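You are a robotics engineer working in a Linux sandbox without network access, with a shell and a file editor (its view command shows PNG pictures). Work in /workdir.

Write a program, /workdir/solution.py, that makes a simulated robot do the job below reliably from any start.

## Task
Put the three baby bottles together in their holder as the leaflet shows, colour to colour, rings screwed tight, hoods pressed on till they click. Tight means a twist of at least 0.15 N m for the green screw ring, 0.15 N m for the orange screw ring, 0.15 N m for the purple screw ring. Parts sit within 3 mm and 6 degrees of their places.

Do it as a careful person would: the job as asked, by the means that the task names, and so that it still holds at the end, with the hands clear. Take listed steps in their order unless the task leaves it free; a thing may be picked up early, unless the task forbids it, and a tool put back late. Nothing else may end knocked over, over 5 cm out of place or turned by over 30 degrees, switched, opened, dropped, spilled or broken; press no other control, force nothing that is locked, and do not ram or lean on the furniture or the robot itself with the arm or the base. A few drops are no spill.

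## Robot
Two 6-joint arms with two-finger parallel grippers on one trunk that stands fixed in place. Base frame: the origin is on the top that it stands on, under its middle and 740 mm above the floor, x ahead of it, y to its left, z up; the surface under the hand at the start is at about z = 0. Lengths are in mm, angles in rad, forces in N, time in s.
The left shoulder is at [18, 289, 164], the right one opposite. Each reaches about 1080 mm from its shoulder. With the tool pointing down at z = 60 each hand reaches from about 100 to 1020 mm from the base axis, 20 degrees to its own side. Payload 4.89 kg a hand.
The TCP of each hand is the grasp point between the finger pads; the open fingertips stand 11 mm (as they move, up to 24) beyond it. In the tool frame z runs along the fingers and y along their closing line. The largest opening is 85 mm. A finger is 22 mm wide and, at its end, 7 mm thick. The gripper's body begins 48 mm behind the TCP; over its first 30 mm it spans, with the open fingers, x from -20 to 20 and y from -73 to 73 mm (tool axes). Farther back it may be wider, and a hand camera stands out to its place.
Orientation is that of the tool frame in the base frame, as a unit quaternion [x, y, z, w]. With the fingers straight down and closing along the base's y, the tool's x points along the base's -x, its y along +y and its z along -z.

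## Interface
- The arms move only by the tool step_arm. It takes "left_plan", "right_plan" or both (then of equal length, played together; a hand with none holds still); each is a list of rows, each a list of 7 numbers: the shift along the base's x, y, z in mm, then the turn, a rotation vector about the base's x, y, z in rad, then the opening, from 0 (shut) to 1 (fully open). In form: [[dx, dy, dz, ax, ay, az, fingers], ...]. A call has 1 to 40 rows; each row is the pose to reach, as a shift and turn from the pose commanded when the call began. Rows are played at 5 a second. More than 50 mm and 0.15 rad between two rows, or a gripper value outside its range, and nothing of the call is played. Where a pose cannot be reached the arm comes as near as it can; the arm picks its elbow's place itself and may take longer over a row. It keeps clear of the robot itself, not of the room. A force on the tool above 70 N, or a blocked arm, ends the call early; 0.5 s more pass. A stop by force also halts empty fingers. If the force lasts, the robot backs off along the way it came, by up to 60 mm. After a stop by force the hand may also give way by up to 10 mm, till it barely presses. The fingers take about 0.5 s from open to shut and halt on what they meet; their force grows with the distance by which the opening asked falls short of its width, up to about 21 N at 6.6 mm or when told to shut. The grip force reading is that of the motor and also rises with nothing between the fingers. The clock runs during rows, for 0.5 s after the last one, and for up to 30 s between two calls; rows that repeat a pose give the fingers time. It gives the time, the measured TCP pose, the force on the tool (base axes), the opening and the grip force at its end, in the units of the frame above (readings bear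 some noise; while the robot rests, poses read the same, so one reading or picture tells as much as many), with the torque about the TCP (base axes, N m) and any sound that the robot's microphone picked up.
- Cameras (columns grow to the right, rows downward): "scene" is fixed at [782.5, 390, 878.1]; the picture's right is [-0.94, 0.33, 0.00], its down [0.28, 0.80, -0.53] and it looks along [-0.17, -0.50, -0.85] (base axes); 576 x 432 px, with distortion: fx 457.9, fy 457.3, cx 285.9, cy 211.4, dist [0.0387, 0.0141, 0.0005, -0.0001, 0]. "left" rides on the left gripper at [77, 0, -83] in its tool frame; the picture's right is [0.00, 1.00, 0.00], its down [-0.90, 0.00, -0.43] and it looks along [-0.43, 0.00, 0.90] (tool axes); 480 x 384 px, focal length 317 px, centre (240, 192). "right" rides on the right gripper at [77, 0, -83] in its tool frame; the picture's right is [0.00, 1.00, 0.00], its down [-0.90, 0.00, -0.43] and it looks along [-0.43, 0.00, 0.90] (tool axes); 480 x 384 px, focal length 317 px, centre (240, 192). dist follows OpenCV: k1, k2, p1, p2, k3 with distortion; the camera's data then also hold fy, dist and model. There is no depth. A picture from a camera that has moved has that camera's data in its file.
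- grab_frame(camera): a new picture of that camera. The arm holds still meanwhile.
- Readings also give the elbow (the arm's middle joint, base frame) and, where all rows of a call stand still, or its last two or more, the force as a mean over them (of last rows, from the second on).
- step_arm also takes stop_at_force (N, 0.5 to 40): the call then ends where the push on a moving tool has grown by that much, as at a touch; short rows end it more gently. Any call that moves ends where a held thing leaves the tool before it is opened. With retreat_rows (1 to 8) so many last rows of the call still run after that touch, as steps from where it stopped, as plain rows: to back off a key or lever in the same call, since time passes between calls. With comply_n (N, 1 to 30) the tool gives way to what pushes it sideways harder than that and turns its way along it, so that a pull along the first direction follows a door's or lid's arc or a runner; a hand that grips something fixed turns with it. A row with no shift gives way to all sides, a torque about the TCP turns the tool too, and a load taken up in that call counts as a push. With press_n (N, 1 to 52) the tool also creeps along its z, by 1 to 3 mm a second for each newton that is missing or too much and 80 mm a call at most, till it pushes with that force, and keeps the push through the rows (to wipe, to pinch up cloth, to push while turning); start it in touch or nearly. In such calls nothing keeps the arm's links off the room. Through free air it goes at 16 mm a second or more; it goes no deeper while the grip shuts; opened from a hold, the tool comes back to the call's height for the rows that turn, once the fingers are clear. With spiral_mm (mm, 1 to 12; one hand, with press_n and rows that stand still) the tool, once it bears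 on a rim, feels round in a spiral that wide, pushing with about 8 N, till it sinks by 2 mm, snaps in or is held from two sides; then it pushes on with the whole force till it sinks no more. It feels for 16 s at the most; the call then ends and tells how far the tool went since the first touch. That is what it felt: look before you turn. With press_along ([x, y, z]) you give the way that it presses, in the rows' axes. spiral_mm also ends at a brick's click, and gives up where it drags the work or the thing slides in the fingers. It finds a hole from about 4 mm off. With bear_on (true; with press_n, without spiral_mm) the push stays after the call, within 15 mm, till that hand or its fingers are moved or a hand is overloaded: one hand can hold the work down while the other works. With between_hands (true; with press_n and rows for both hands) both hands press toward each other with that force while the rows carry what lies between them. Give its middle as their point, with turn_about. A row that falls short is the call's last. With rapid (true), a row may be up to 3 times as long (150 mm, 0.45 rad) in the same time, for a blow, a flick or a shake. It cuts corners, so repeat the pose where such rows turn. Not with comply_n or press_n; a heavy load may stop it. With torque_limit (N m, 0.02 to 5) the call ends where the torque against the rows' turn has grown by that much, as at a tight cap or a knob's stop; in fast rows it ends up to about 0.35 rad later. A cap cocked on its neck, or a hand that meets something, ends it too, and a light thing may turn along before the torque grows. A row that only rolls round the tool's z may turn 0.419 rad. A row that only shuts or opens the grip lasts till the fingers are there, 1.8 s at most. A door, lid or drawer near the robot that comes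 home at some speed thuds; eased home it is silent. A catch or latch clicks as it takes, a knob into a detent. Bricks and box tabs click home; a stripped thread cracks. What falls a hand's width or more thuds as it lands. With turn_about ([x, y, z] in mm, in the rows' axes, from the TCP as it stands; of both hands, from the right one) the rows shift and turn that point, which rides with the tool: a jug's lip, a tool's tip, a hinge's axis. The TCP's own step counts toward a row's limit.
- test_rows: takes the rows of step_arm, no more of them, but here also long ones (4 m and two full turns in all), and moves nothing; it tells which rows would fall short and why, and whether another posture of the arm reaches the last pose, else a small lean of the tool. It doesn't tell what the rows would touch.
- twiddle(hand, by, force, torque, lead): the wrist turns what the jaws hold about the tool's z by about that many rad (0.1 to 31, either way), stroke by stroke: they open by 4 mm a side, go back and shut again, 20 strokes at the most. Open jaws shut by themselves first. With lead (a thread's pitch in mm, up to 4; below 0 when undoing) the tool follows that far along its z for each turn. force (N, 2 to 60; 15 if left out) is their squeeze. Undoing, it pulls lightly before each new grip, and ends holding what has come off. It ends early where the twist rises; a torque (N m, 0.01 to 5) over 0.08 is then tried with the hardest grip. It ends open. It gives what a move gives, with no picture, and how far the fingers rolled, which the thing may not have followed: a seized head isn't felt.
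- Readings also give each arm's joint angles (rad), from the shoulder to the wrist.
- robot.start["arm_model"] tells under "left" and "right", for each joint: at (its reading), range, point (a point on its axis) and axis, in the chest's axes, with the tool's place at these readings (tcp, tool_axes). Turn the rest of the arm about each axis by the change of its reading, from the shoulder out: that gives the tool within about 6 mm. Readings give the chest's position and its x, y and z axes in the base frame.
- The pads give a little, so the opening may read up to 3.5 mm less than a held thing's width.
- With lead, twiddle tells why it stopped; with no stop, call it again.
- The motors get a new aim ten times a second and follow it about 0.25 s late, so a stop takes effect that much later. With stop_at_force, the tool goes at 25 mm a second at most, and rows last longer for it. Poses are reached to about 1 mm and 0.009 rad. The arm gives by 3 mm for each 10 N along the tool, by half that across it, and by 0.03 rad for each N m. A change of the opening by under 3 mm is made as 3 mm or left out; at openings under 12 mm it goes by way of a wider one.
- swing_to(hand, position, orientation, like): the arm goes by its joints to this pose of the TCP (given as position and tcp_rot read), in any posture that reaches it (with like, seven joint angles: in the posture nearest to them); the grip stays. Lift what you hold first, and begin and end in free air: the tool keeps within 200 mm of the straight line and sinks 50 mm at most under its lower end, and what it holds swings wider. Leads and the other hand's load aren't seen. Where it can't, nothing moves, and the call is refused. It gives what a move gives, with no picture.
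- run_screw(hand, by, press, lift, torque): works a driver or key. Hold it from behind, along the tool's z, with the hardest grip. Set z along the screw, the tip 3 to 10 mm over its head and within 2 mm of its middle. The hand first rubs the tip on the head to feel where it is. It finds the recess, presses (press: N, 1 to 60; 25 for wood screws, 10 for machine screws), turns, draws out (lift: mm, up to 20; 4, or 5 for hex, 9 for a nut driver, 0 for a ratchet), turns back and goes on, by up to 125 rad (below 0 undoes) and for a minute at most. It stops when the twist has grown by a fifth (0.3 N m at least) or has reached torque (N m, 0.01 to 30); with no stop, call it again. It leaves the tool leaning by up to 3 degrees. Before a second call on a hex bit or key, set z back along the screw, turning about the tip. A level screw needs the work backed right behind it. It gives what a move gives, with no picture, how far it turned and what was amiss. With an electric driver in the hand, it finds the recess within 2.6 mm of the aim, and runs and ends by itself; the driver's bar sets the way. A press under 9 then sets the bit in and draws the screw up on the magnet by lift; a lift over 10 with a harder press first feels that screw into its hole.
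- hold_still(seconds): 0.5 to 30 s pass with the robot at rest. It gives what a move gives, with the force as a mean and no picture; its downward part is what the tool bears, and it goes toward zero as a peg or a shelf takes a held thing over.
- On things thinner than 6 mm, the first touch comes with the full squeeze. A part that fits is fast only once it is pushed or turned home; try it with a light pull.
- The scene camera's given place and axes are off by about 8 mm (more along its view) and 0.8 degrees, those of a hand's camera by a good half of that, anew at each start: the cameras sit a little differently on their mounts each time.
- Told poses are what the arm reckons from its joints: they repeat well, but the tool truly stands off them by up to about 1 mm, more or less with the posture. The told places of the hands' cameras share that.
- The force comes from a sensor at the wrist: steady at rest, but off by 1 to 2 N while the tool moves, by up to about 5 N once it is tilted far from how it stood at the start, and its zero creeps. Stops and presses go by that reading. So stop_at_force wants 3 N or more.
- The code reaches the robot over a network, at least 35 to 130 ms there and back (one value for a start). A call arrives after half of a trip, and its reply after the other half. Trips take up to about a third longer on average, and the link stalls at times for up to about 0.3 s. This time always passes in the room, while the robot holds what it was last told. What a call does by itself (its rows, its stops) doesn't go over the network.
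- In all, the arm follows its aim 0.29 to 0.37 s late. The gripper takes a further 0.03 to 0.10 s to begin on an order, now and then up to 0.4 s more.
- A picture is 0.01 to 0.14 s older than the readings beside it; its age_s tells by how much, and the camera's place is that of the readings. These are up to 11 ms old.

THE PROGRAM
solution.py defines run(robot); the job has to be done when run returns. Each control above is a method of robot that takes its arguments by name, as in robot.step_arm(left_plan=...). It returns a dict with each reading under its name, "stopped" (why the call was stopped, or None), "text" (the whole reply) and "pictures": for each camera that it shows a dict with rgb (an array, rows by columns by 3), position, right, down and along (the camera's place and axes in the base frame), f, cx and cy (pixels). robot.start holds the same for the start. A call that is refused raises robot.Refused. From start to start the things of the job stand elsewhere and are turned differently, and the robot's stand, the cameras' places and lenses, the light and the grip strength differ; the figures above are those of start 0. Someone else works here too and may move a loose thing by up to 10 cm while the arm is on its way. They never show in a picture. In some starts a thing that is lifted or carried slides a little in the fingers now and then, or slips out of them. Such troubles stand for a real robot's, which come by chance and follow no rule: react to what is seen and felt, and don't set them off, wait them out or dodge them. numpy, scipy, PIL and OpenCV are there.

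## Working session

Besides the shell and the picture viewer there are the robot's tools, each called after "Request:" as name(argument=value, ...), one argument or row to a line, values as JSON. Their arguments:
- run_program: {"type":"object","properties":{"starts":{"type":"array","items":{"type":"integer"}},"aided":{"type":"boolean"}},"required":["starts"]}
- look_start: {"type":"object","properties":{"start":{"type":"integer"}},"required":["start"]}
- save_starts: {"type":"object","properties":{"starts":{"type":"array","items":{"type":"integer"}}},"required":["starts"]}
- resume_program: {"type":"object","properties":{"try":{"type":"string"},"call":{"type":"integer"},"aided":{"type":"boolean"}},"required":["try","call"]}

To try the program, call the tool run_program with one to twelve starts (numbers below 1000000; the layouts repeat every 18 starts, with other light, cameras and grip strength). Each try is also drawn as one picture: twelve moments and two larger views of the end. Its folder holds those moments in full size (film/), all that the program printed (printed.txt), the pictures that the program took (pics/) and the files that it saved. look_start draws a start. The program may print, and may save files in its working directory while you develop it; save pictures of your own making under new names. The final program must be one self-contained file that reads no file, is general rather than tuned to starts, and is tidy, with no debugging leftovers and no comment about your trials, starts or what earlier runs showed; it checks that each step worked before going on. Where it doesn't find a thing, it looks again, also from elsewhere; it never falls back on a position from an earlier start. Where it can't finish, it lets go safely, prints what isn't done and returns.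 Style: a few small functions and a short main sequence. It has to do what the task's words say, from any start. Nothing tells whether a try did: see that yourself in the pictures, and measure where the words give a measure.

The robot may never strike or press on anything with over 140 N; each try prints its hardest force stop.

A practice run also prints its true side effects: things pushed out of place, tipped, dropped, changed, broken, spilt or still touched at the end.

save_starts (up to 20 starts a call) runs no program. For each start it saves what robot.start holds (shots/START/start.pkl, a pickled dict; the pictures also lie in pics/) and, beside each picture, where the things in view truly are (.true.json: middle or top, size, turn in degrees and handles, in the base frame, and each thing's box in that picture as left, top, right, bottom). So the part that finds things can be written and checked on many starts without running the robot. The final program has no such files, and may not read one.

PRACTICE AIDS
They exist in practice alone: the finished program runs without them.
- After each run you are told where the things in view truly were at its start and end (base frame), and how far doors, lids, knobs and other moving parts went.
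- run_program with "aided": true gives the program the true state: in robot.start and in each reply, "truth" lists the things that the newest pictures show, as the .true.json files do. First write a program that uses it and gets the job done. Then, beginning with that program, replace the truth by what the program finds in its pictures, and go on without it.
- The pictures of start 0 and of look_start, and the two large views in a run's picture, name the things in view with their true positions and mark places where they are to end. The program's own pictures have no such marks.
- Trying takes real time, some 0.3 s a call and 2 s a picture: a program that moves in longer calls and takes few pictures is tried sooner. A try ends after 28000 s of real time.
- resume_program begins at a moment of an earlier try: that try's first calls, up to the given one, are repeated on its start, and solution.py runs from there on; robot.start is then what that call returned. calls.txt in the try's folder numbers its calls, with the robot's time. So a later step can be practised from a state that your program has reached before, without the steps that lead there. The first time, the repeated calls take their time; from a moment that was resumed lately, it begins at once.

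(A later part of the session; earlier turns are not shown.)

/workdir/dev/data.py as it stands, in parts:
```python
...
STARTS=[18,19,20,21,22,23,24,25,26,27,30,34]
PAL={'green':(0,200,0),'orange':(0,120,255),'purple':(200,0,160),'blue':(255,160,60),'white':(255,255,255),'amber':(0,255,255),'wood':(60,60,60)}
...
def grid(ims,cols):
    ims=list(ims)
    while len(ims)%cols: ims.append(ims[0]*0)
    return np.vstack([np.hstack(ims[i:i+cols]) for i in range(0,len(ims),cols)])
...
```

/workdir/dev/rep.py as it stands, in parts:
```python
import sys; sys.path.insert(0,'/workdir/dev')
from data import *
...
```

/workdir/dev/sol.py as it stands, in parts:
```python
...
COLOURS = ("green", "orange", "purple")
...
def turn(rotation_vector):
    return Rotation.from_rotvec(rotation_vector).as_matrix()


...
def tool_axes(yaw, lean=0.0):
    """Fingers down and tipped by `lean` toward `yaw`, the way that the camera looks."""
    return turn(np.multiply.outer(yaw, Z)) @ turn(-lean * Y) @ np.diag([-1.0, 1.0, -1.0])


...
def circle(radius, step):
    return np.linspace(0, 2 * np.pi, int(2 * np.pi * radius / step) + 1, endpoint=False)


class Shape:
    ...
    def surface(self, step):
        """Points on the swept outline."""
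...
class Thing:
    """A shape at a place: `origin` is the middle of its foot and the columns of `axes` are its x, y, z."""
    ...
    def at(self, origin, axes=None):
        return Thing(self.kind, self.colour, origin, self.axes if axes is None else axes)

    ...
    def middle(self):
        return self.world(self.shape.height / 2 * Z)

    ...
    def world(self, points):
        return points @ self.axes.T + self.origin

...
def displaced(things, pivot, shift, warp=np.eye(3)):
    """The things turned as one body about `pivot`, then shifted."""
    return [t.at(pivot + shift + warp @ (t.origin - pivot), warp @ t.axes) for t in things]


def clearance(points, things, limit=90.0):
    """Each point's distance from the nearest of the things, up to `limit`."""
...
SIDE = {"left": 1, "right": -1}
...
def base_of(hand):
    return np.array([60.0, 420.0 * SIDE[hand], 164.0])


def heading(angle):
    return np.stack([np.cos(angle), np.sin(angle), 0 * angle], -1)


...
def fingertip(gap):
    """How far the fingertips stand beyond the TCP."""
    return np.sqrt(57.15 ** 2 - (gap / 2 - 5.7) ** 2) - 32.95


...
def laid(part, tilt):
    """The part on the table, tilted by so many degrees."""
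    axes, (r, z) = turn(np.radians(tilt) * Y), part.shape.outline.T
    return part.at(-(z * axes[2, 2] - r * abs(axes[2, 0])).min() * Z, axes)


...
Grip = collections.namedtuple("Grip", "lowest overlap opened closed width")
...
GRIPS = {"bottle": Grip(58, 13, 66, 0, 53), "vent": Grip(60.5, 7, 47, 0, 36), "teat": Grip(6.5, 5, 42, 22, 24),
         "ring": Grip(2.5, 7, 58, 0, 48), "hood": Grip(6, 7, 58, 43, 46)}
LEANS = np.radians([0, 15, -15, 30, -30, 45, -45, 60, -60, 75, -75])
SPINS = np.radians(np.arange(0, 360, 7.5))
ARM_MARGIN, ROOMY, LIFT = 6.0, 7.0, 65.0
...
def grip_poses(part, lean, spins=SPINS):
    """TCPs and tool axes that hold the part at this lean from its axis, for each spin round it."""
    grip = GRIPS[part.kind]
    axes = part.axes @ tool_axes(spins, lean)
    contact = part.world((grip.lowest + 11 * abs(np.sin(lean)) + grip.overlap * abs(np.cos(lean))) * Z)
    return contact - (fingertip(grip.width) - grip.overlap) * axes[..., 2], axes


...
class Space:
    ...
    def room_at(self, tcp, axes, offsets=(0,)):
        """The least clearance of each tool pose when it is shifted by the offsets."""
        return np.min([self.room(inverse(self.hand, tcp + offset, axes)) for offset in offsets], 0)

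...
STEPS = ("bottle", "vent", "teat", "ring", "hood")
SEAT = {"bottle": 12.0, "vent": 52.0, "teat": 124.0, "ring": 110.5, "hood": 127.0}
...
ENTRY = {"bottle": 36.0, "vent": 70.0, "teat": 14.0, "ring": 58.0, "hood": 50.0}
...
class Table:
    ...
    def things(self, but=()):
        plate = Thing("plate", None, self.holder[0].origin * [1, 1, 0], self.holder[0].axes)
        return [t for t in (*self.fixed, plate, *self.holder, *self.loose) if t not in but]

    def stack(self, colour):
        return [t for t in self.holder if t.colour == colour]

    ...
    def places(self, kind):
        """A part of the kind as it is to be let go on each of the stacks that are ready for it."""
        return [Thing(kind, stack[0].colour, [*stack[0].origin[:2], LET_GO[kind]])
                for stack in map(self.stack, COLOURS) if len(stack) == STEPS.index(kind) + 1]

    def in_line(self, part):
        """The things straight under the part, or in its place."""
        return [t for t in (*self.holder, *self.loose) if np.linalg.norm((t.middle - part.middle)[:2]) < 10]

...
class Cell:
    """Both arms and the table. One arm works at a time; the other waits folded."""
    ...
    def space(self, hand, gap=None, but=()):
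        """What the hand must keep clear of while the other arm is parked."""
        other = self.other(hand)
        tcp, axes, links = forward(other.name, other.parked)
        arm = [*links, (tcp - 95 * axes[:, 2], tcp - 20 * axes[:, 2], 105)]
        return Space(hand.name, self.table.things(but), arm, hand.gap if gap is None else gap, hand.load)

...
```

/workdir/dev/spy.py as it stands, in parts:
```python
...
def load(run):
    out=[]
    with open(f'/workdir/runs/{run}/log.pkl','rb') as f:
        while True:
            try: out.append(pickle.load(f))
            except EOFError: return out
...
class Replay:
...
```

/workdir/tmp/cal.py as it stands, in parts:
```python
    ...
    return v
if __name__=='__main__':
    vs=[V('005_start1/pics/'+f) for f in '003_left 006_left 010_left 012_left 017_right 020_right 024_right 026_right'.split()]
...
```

View /workdir/tmp/o.png

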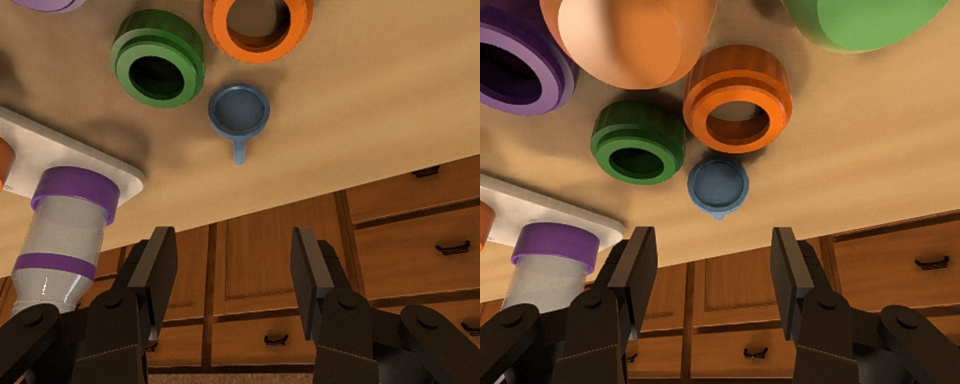

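```bash
cd /workdir; grep -v "holder \[" runs/022_start10/dev.txt | cut -c1-170 | grep -B6 -A12 TROUBLE;  echo ------; grep -v "holder \[" runs/022_start9/dev.txt | cut -c1-170 | grep -B4 -A12 TROUBLE; grep -h "^plan" runs/02[012]*/dev.txt | awk '{print $NF}' | sort -n | head -20 | tr '\n' ' '
```

```text
  load 22.8 3.9
  load 22.8 4.5
  lowered [ 0.9  0.5 -0.3] [-0.1 -0.9  3.5] 22.8
  verify teat [0.9 0.4 1.5] 2.2 0.73 0.93
plan teat orange left [ 667.7 -337.8   22. ] [  0.  45. 262. 322.] 7.3
  gripped 19.6 16.9
TROUBLE the fingers did not close on the teat
  verify teat [0. 0. 0.] 0.0 0.33 0.01
look [ 669.  -338.5    0. ] [('teat', None)]
  found teat None [ 668.8 -338.2   22. ] 0.0 0.66
plan teat orange left [ 668.8 -338.2   22. ] [  0.  45. 262. 322.] 7.3
  gripped 22.1 6.7
  load 22.1 7.1
  load 22.1 6.8
  [275] next_step/fit/place/lower/slide/step: stopped in row 8 (left hand): the force on the tool changed by as much as was asked []
  lowered [-0.   0.1  1. ] [-3.7  0.3 -1.1] 22.1
  verify teat [ 0.2 -0.5  1.4] 2.9 0.68 0.93
plan ring green left [540.6 109.6  11. ] [  0.   0. 315. 330.] 10.8
  gripped 48.1 25.9
------
plan vent green left [182.4 282.   11.8] [ 79.  60. 345. 330.] 7.0
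  gripped 37.1 29.8
  [133] next_step/fit/pick/slide/step: stopped in row 5 (left hand): the held thing left the tool []
  load 0.0 22.0
TROUBLE the vent has left the fingers
  verify vent [0. 0. 0.] 0.0 0.22 0.0
  verify vent [0. 0. 0.] 0.0 0.28 0.0
  verify vent [0. 0. 0.] 0.0 0.23 0.0
look [155.3 251.3   0. ] [('vent', None)]
  found vent None [228.2 289.3  11.8] 79.0 0.81
plan vent green left [228.2 289.3  11.8] [ 79.  45.   0. 338.] 6.9
  gripped 35.9 28.8
  load 35.9 29.1
  load 35.9 29.0
  lowered [ 0.5  0.  -1.4] [ 0.2 -1.8 -0.7] 35.9
  verify vent [ 0.3 -1.   2.6] 2.9 0.81 0.99
plan vent orange left [291.4 308.4  11.8] [ 79. -75. 195.  45.] 6.3
--
plan teat purple left [ 663.9 -108.7   22. ] [  0.   0. 330. 315.] 10.5
  gripped 23.0 6.0
  [278] next_step/fit/pick/slide/step: stopped in row 5 (left hand): the held thing left the tool []
  load 21.4 0.1
TROUBLE the teat has left the fingers
  verify teat [0. 0. 0.] 0.0 0.32 0.0
look [ 663.1 -108.6    0. ] [('teat', None)]
  found teat None [661.3 -64.   11.5] 110.0 0.58
plan teat purple left [661.3 -64.   11.5] [110.  75.   0. 322.] 6.3
  gripped 23.0 3.2
  load 23.0 3.5
  load 23.0 3.7
  [307] next_step/fit/place/lower/slide/step: stopped in row 8 (left hand): the force on the tool changed by as much as was asked []
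  lowered [-0.5 -0.4  1.5] [ 1.3 -3.  -0.8] 23.0
  verify teat [ 0.4 -1.1  2.2] 2.8 0.57 0.83
plan ring orange left [211.6 205.   11. ] [  0.   0. 338. 322.] 11.9
  gripped 47.6 28.5
-0.3 0.2 0.2 0.2 0.2 1.1 2.7 3.3 3.4 5.6 6.0 6.3 6.3 6.3 6.3 6.4 6.5 6.8 6.8 6.9 
```

```bash
cd /workdir; cat > tmp/mc.py <<'E'
import sys; sys.path.insert(0,'/workdir/dev')
from rep import *
import time
R=spy.Replay('022_start9'); rng=np.random.default_rng(int(sys.argv[1]))
W={}
for s in STARTS:
    try: W[s]=pickle.load(open(f'/workdir/tmp/w{s}.pkl','rb'))
    except FileNotFoundError:
        L,plate,S,parts=world(s); W[s]=[(t.kind,t.colour,t.origin,t.axes) for t in (L,S['orange'],S['green'],S['purple'],*parts)]
        pickle.dump(W[s],open(f'/workdir/tmp/w{s}.pkl','wb'))
def scene():
    s=rng.choice(STARTS); T=[Thing(*k) for k in W[s]]; cell=Cell(R); t=cell.table
    t.fixed=[T[0],Thing('ribs',None,T[0].origin,T[0].axes)]; t.holder=T[1:4]; parts=T[4:]
    n=rng.integers(5); kind=STEPS[n]
    for k in STEPS[:n]:
        for c in COLOURS: t.holder.append(Thing(k,c,[*t.stack(c)[0].origin[:2],SEAT[k]]))
    t.loose=[p for p in parts if STEPS.index(p.kind)>=n]
    same=[p for p in t.loose if p.kind==kind]; rng.shuffle(same); part=same[0]
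    cols=[c for c in COLOURS if c!=part.colour][:2]
    for p,c in zip(same[1:],cols):
        t.loose.remove(p); c=p.colour or c; t.holder.append(Thing(kind,c,[*t.stack(c)[0].origin[:2],SEAT[kind]]))
    t.loose.remove(part)
    for _ in range(100):
        tilt=rng.choice({'bottle':[90],'vent':[79],'teat':[110,110,0],'ring':[0,90,180],'hood':[0,90,90,180]}[kind])
        q=laid(part,tilt); q=displaced([q],q.middle,0,turn(rng.uniform(0,7)*Z))[0]
        d=heading(np.array(rng.uniform(0,7))); base=q.origin+(part.middle-q.middle)*[1,1,0]; ok=None
        for r in np.arange(0,rng.uniform(40,90),2):
            c=q.at(base+r*d)
            if clearance(c.world(c.shape.surface(4)),t.things()).min()>0: ok=c
            elif ok is not None: break
        if ok is not None: t.loose.append(ok); return s,cell,ok
def poses_(part,lowest,overlap,width,lean,roll):
    axes=part.axes@tool_axes(SPINS,lean)@turn(roll*Z)
    contact=part.world((lowest+11*abs(np.sin(lean))+overlap*np.cos(lean))*Z)
    return contact-(fingertip(width)-overlap)*axes[...,2],axes
def room(cell,part,g,leans,roll=0):
    best=-99
    for hand in cell.hands:
        sp=cell.space(hand,g.opened,but=[part])
        for lean in leans:
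            tcp,axes=poses_(part,g.lowest,g.overlap,g.width,lean,roll); ok=axes[:,2,2]<-0.4
            if ok.any(): best=max(best,sp.room_at(tcp[ok],axes[ok],(0,-25*axes[ok][...,2],-70*axes[ok][...,2],LIFT*Z)).max())
            if best>3: return best
    return best
if __name__=='__main__':
  ALL=np.radians([90,-90,75,-75,105,-105,60,-60,120,-120,45,-45,135,-135,0,180,30,-30,150,-150])
  cnt=collections.Counter()
  for i in range(int(sys.argv[2])):
    s,cell,part=scene(); g=GRIPS[part.kind]; tilt=round(np.degrees(part.tilt))
    if tilt==180: normal=room(cell,part,g,np.pi-LEANS[3:9])
    else:
        normal=-99
        for hand in cell.hands:
            goals=[q for q in cell.table.places(part.kind)]
            for lean in LEANS:
                tcp,axes=grip_poses(part,lean); ok=axes[:,2,2]<-0.3
                if not ok.any() or normal>3: continue
                r=cell.space(hand,g.opened,but=[part]).room_at(tcp[ok],axes[ok],(0,-25*axes[ok][...,2],-70*axes[ok][...,2],LIFT*Z)).max()
                if r>normal: normal=max(normal,min(r,cell.space(hand,g.opened,but=cell.table.in_line(goals[0])).room_at(*grip_poses(goals[0],lean),(0,(ENTRY[part.kind]+10)*Z)).max()))
    cnt[part.kind,'n']+=1
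    if normal>0.5: continue
    cnt[part.kind,'tight']+=1
    anyl=room(cell,part,g,ALL)
    h=part.shape.height
    ends=room(cell,part,Grip(h/2-11,5,h+10,0,h),np.radians([90,-90]),np.pi/2) if h<80 else -99
    spare={'vent':Grip(22,3,22,0,10),'teat':Grip(24,3,22,0,10),'bottle':Grip(15,13,66,0,53)}.get(part.kind)
    sp=room(cell,part,spare,ALL) if spare else -99
    near=sorted(((round(clearance(part.world(part.shape.skin),[t]).min()),t.kind) for t in cell.table.things([part])))[:3]
    print(s,part.kind,tilt,part.middle.round(),'normal %.0f any %.0f ends %.0f spare %.0f'%(normal,anyl,ends,sp),near,flush=True)
  print(cnt)
E
time python tmp/mc.py 0 1; (timeout 500 python tmp/mc.py 1 120 > tmp/mc1.txt & timeout 500 python tmp/mc.py 2 120 > tmp/mc2.txt; wait); cat tmp/mc1.txt tmp/mc2.txt | sed "s/[(',)]//g" | sort -k2,3
```

```text
Counter({('ring', 'n'): 1})
19 bottle 90 [ 679. -266.   27.] normal -4 any 11 ends -99 spare 16 [1 teat 37 teat 90 bottle]
20 bottle 90 [ 709. -396.   27.] normal -26 any -9 ends -99 spare -2 [35 teat 52 teat 90 bottle]
23 bottle 90 [ 641. -236.   27.] normal -7 any 6 ends -99 spare -3 [0 plate 26 socket 30 bottle]
23 bottle 90 [ 709. -388.   27.] normal -7 any -5 ends -99 spare -6 [12 teat 90 bottle 90 bottle]
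24 bottle 90 [ 559. -481.   27.] normal -15 any -15 ends -99 spare -16 [74 teat 90 bottle 90 bottle]
24 bottle 90 [ 642. -285.   27.] normal -6 any 16 ends -99 spare 16 [2 teat 36 plate 42 teat]
27 bottle 90 [225. 374.  27.] normal -0 any 6 ends -99 spare -0 [2 vent 10 vent 30 vent]
27 bottle 90 [234. 349.  27.] normal -4 any -4 ends -99 spare 6 [2 vent 6 vent 34 vent]
30 bottle 90 [ 577. -105.   27.] normal 0 any 5 ends -99 spare 21 [0 teat 12 teat 71 plate]
Counter{vent n: 28 bottle n: 28 teat n: 27 hood n: 21 ring n: 16 teat tight: 14 bottle tight: 7 vent tight: 2}
Counter{vent n: 30 teat n: 28 ring n: 23 hood n: 23 bottle n: 16 teat tight: 7 vent tight: 4 bottle tight: 2 ring tight: 1}
18 ring 90 [475. 120.  25.] normal -0 any -0 ends 15 spare -99 [1 hood 61 hood 68 hood]
23 teat 0 [ 617. -379.   22.] normal -6 any -7 ends -99 spare -5 [90 bottle 90 bottle 90 bottle]
18 teat 110 [ 601. -463.   11.] normal -12 any -12 ends -25 spare -10 [90 bottle 90 bottle 90 bottle]
18 teat 110 [ 645. -416.   11.] normal -56 any 2 ends -50 spare -1 [90 bottle 90 bottle 90 bottle]
18 teat 110 [ 670. -425.   11.] normal -56 any -3 ends -48 spare -3 [90 bottle 90 bottle 90 bottle]
18 teat 110 [ 691. -287.   11.] normal -52 any 13 ends -7 spare 5 [90 bottle 90 bottle 90 bottle]
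19 teat 110 [ 540. -283.   11.] normal -8 any 13 ends 1 spare 8 [18 plate 55 socket 60 bottle]
19 teat 110 [ 541. -276.   11.] normal -4 any 13 ends 1 spare 8 [13 plate 49 socket 55 bottle]
19 teat 110 [ 633. -265.   11.] normal -16 any 10 ends -2 spare 5 [90 bottle 90 bottle 90 bottle]
19 teat 110 [428. 148.  11.] normal -2 any -1 ends 1 spare 2 [10 ring 16 hood 33 hood]
19 teat 110 [489.  39.  11.] normal -8 any 6 ends -5 spare 3 [1 plate 32 socket 37 bottle]
20 teat 110 [445. 191.  11.] normal -1 any 4 ends -2 spare -0 [8 hood 16 hood 35 ring]
21 teat 110 [428. 156.  11.] normal -2 any -1 ends 1 spare 4 [2 hood 16 ring 34 hood]
23 teat 110 [ 567. -286.   11.] normal -10 any 3 ends -3 spare 5 [80 plate 90 bottle 90 bottle]
23 teat 110 [ 592. -381.   11.] normal -7 any -6 ends -8 spare -6 [90 bottle 90 bottle 90 bottle]
23 teat 110 [ 607. -298.   11.] normal -8 any 7 ends -8 spare 1 [90 bottle 90 bottle 90 bottle]
23 teat 110 [ 718. -327.   11.] normal -8 any -6 ends -7 spare -7 [90 bottle 90 bottle 90 bottle]
23 teat 110 [379. 170.  11.] normal -5 any 3 ends -1 spare 8 [17 hood 32 hood 39 leaflet]
23 teat 110 [419.  87.  11.] normal -2 any 1 ends 1 spare 8 [1 ring 7 hood 78 ring]
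24 teat 110 [ 580. -391.   11.] normal -44 any 4 ends -19 spare 2 [90 bottle 90 bottle 90 bottle]
25 teat 110 [429. 153.  11.] normal -2 any -1 ends 1 spare 4 [1 hood 25 ring 28 hood]
30 teat 110 [ 565. -103.   11.] normal -2 any 10 ends 1 spare 5 [90 bottle 90 bottle 90 bottle]
18 vent 79 [560. 241.  12.] normal -2 any 0 ends -0 spare 10 [1 hood 10 ring 47 hood]
19 vent 79 [560. 245.  12.] normal -1 any 4 ends -1 spare 10 [1 hood 16 ring 48 hood]
30 vent 79 [168. 374.  12.] normal -65 any -5 ends -21 spare 3 [90 bottle 90 bottle 90 bottle]
34 vent 79 [168. 273.  12.] normal 0 any 0 ends -9 spare 7 [2 ring 28 hood 79 hood]
34 vent 79 [173. 277.  12.] normal -54 any 6 ends -2 spare 8 [0 ring 43 hood 76 hood]
34 vent 79 [294. 240.  12.] normal 0 any 0 ends 5 spare 10 [1 ring 50 ring 90 bottle]
real	0m9.013s
user	0m8.735s
sys	0m0.554s
```

```bash
cd /workdir; cat > tmp/plan_view.py <<'E'
import sys; sys.path.insert(0,'/workdir/dev')
from rep import *
ims=[]
for s in (18,20,23,24,27,30):
    T=[Thing(*k) for k in pickle.load(open(f'tmp/w{s}.pkl','rb'))]
    im=np.full((450,600,3),255,np.uint8)
    def px(p): return np.int32(np.stack([300-p[...,1]/2,420-p[...,0]/2],-1))
    for t in [T[0],Thing('ribs',None,T[0].origin,T[0].axes),*T[1:]]:
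        P=t.world(t.shape.skin)
        for p,q in zip(P,px(P)): cv2.circle(im,q,1,(int(p[2]),0,255-int(min(255,p[2]))) if t.kind in('leaflet','ribs') else [int(c*.7) for c in PAL[t.paint]],-1)
    for x in range(0,801,100): cv2.putText(im,str(x),(0,420-x//2),0,.35,(0,0,0))
    for y in range(-500,501,100): cv2.putText(im,str(y),(290-y//2,445),0,.35,(0,0,0))
    for h in SIDE: cv2.circle(im,px(base_of(h)),37,(0,0,0),1)
    cv2.putText(im,str(s),(280,20),0,.6,(0,0,0)); ims.append(im)
cv2.imwrite('tmp/o.png',grid(ims,3))
E
python tmp/plan_view.py
```

```text
(no output)
```

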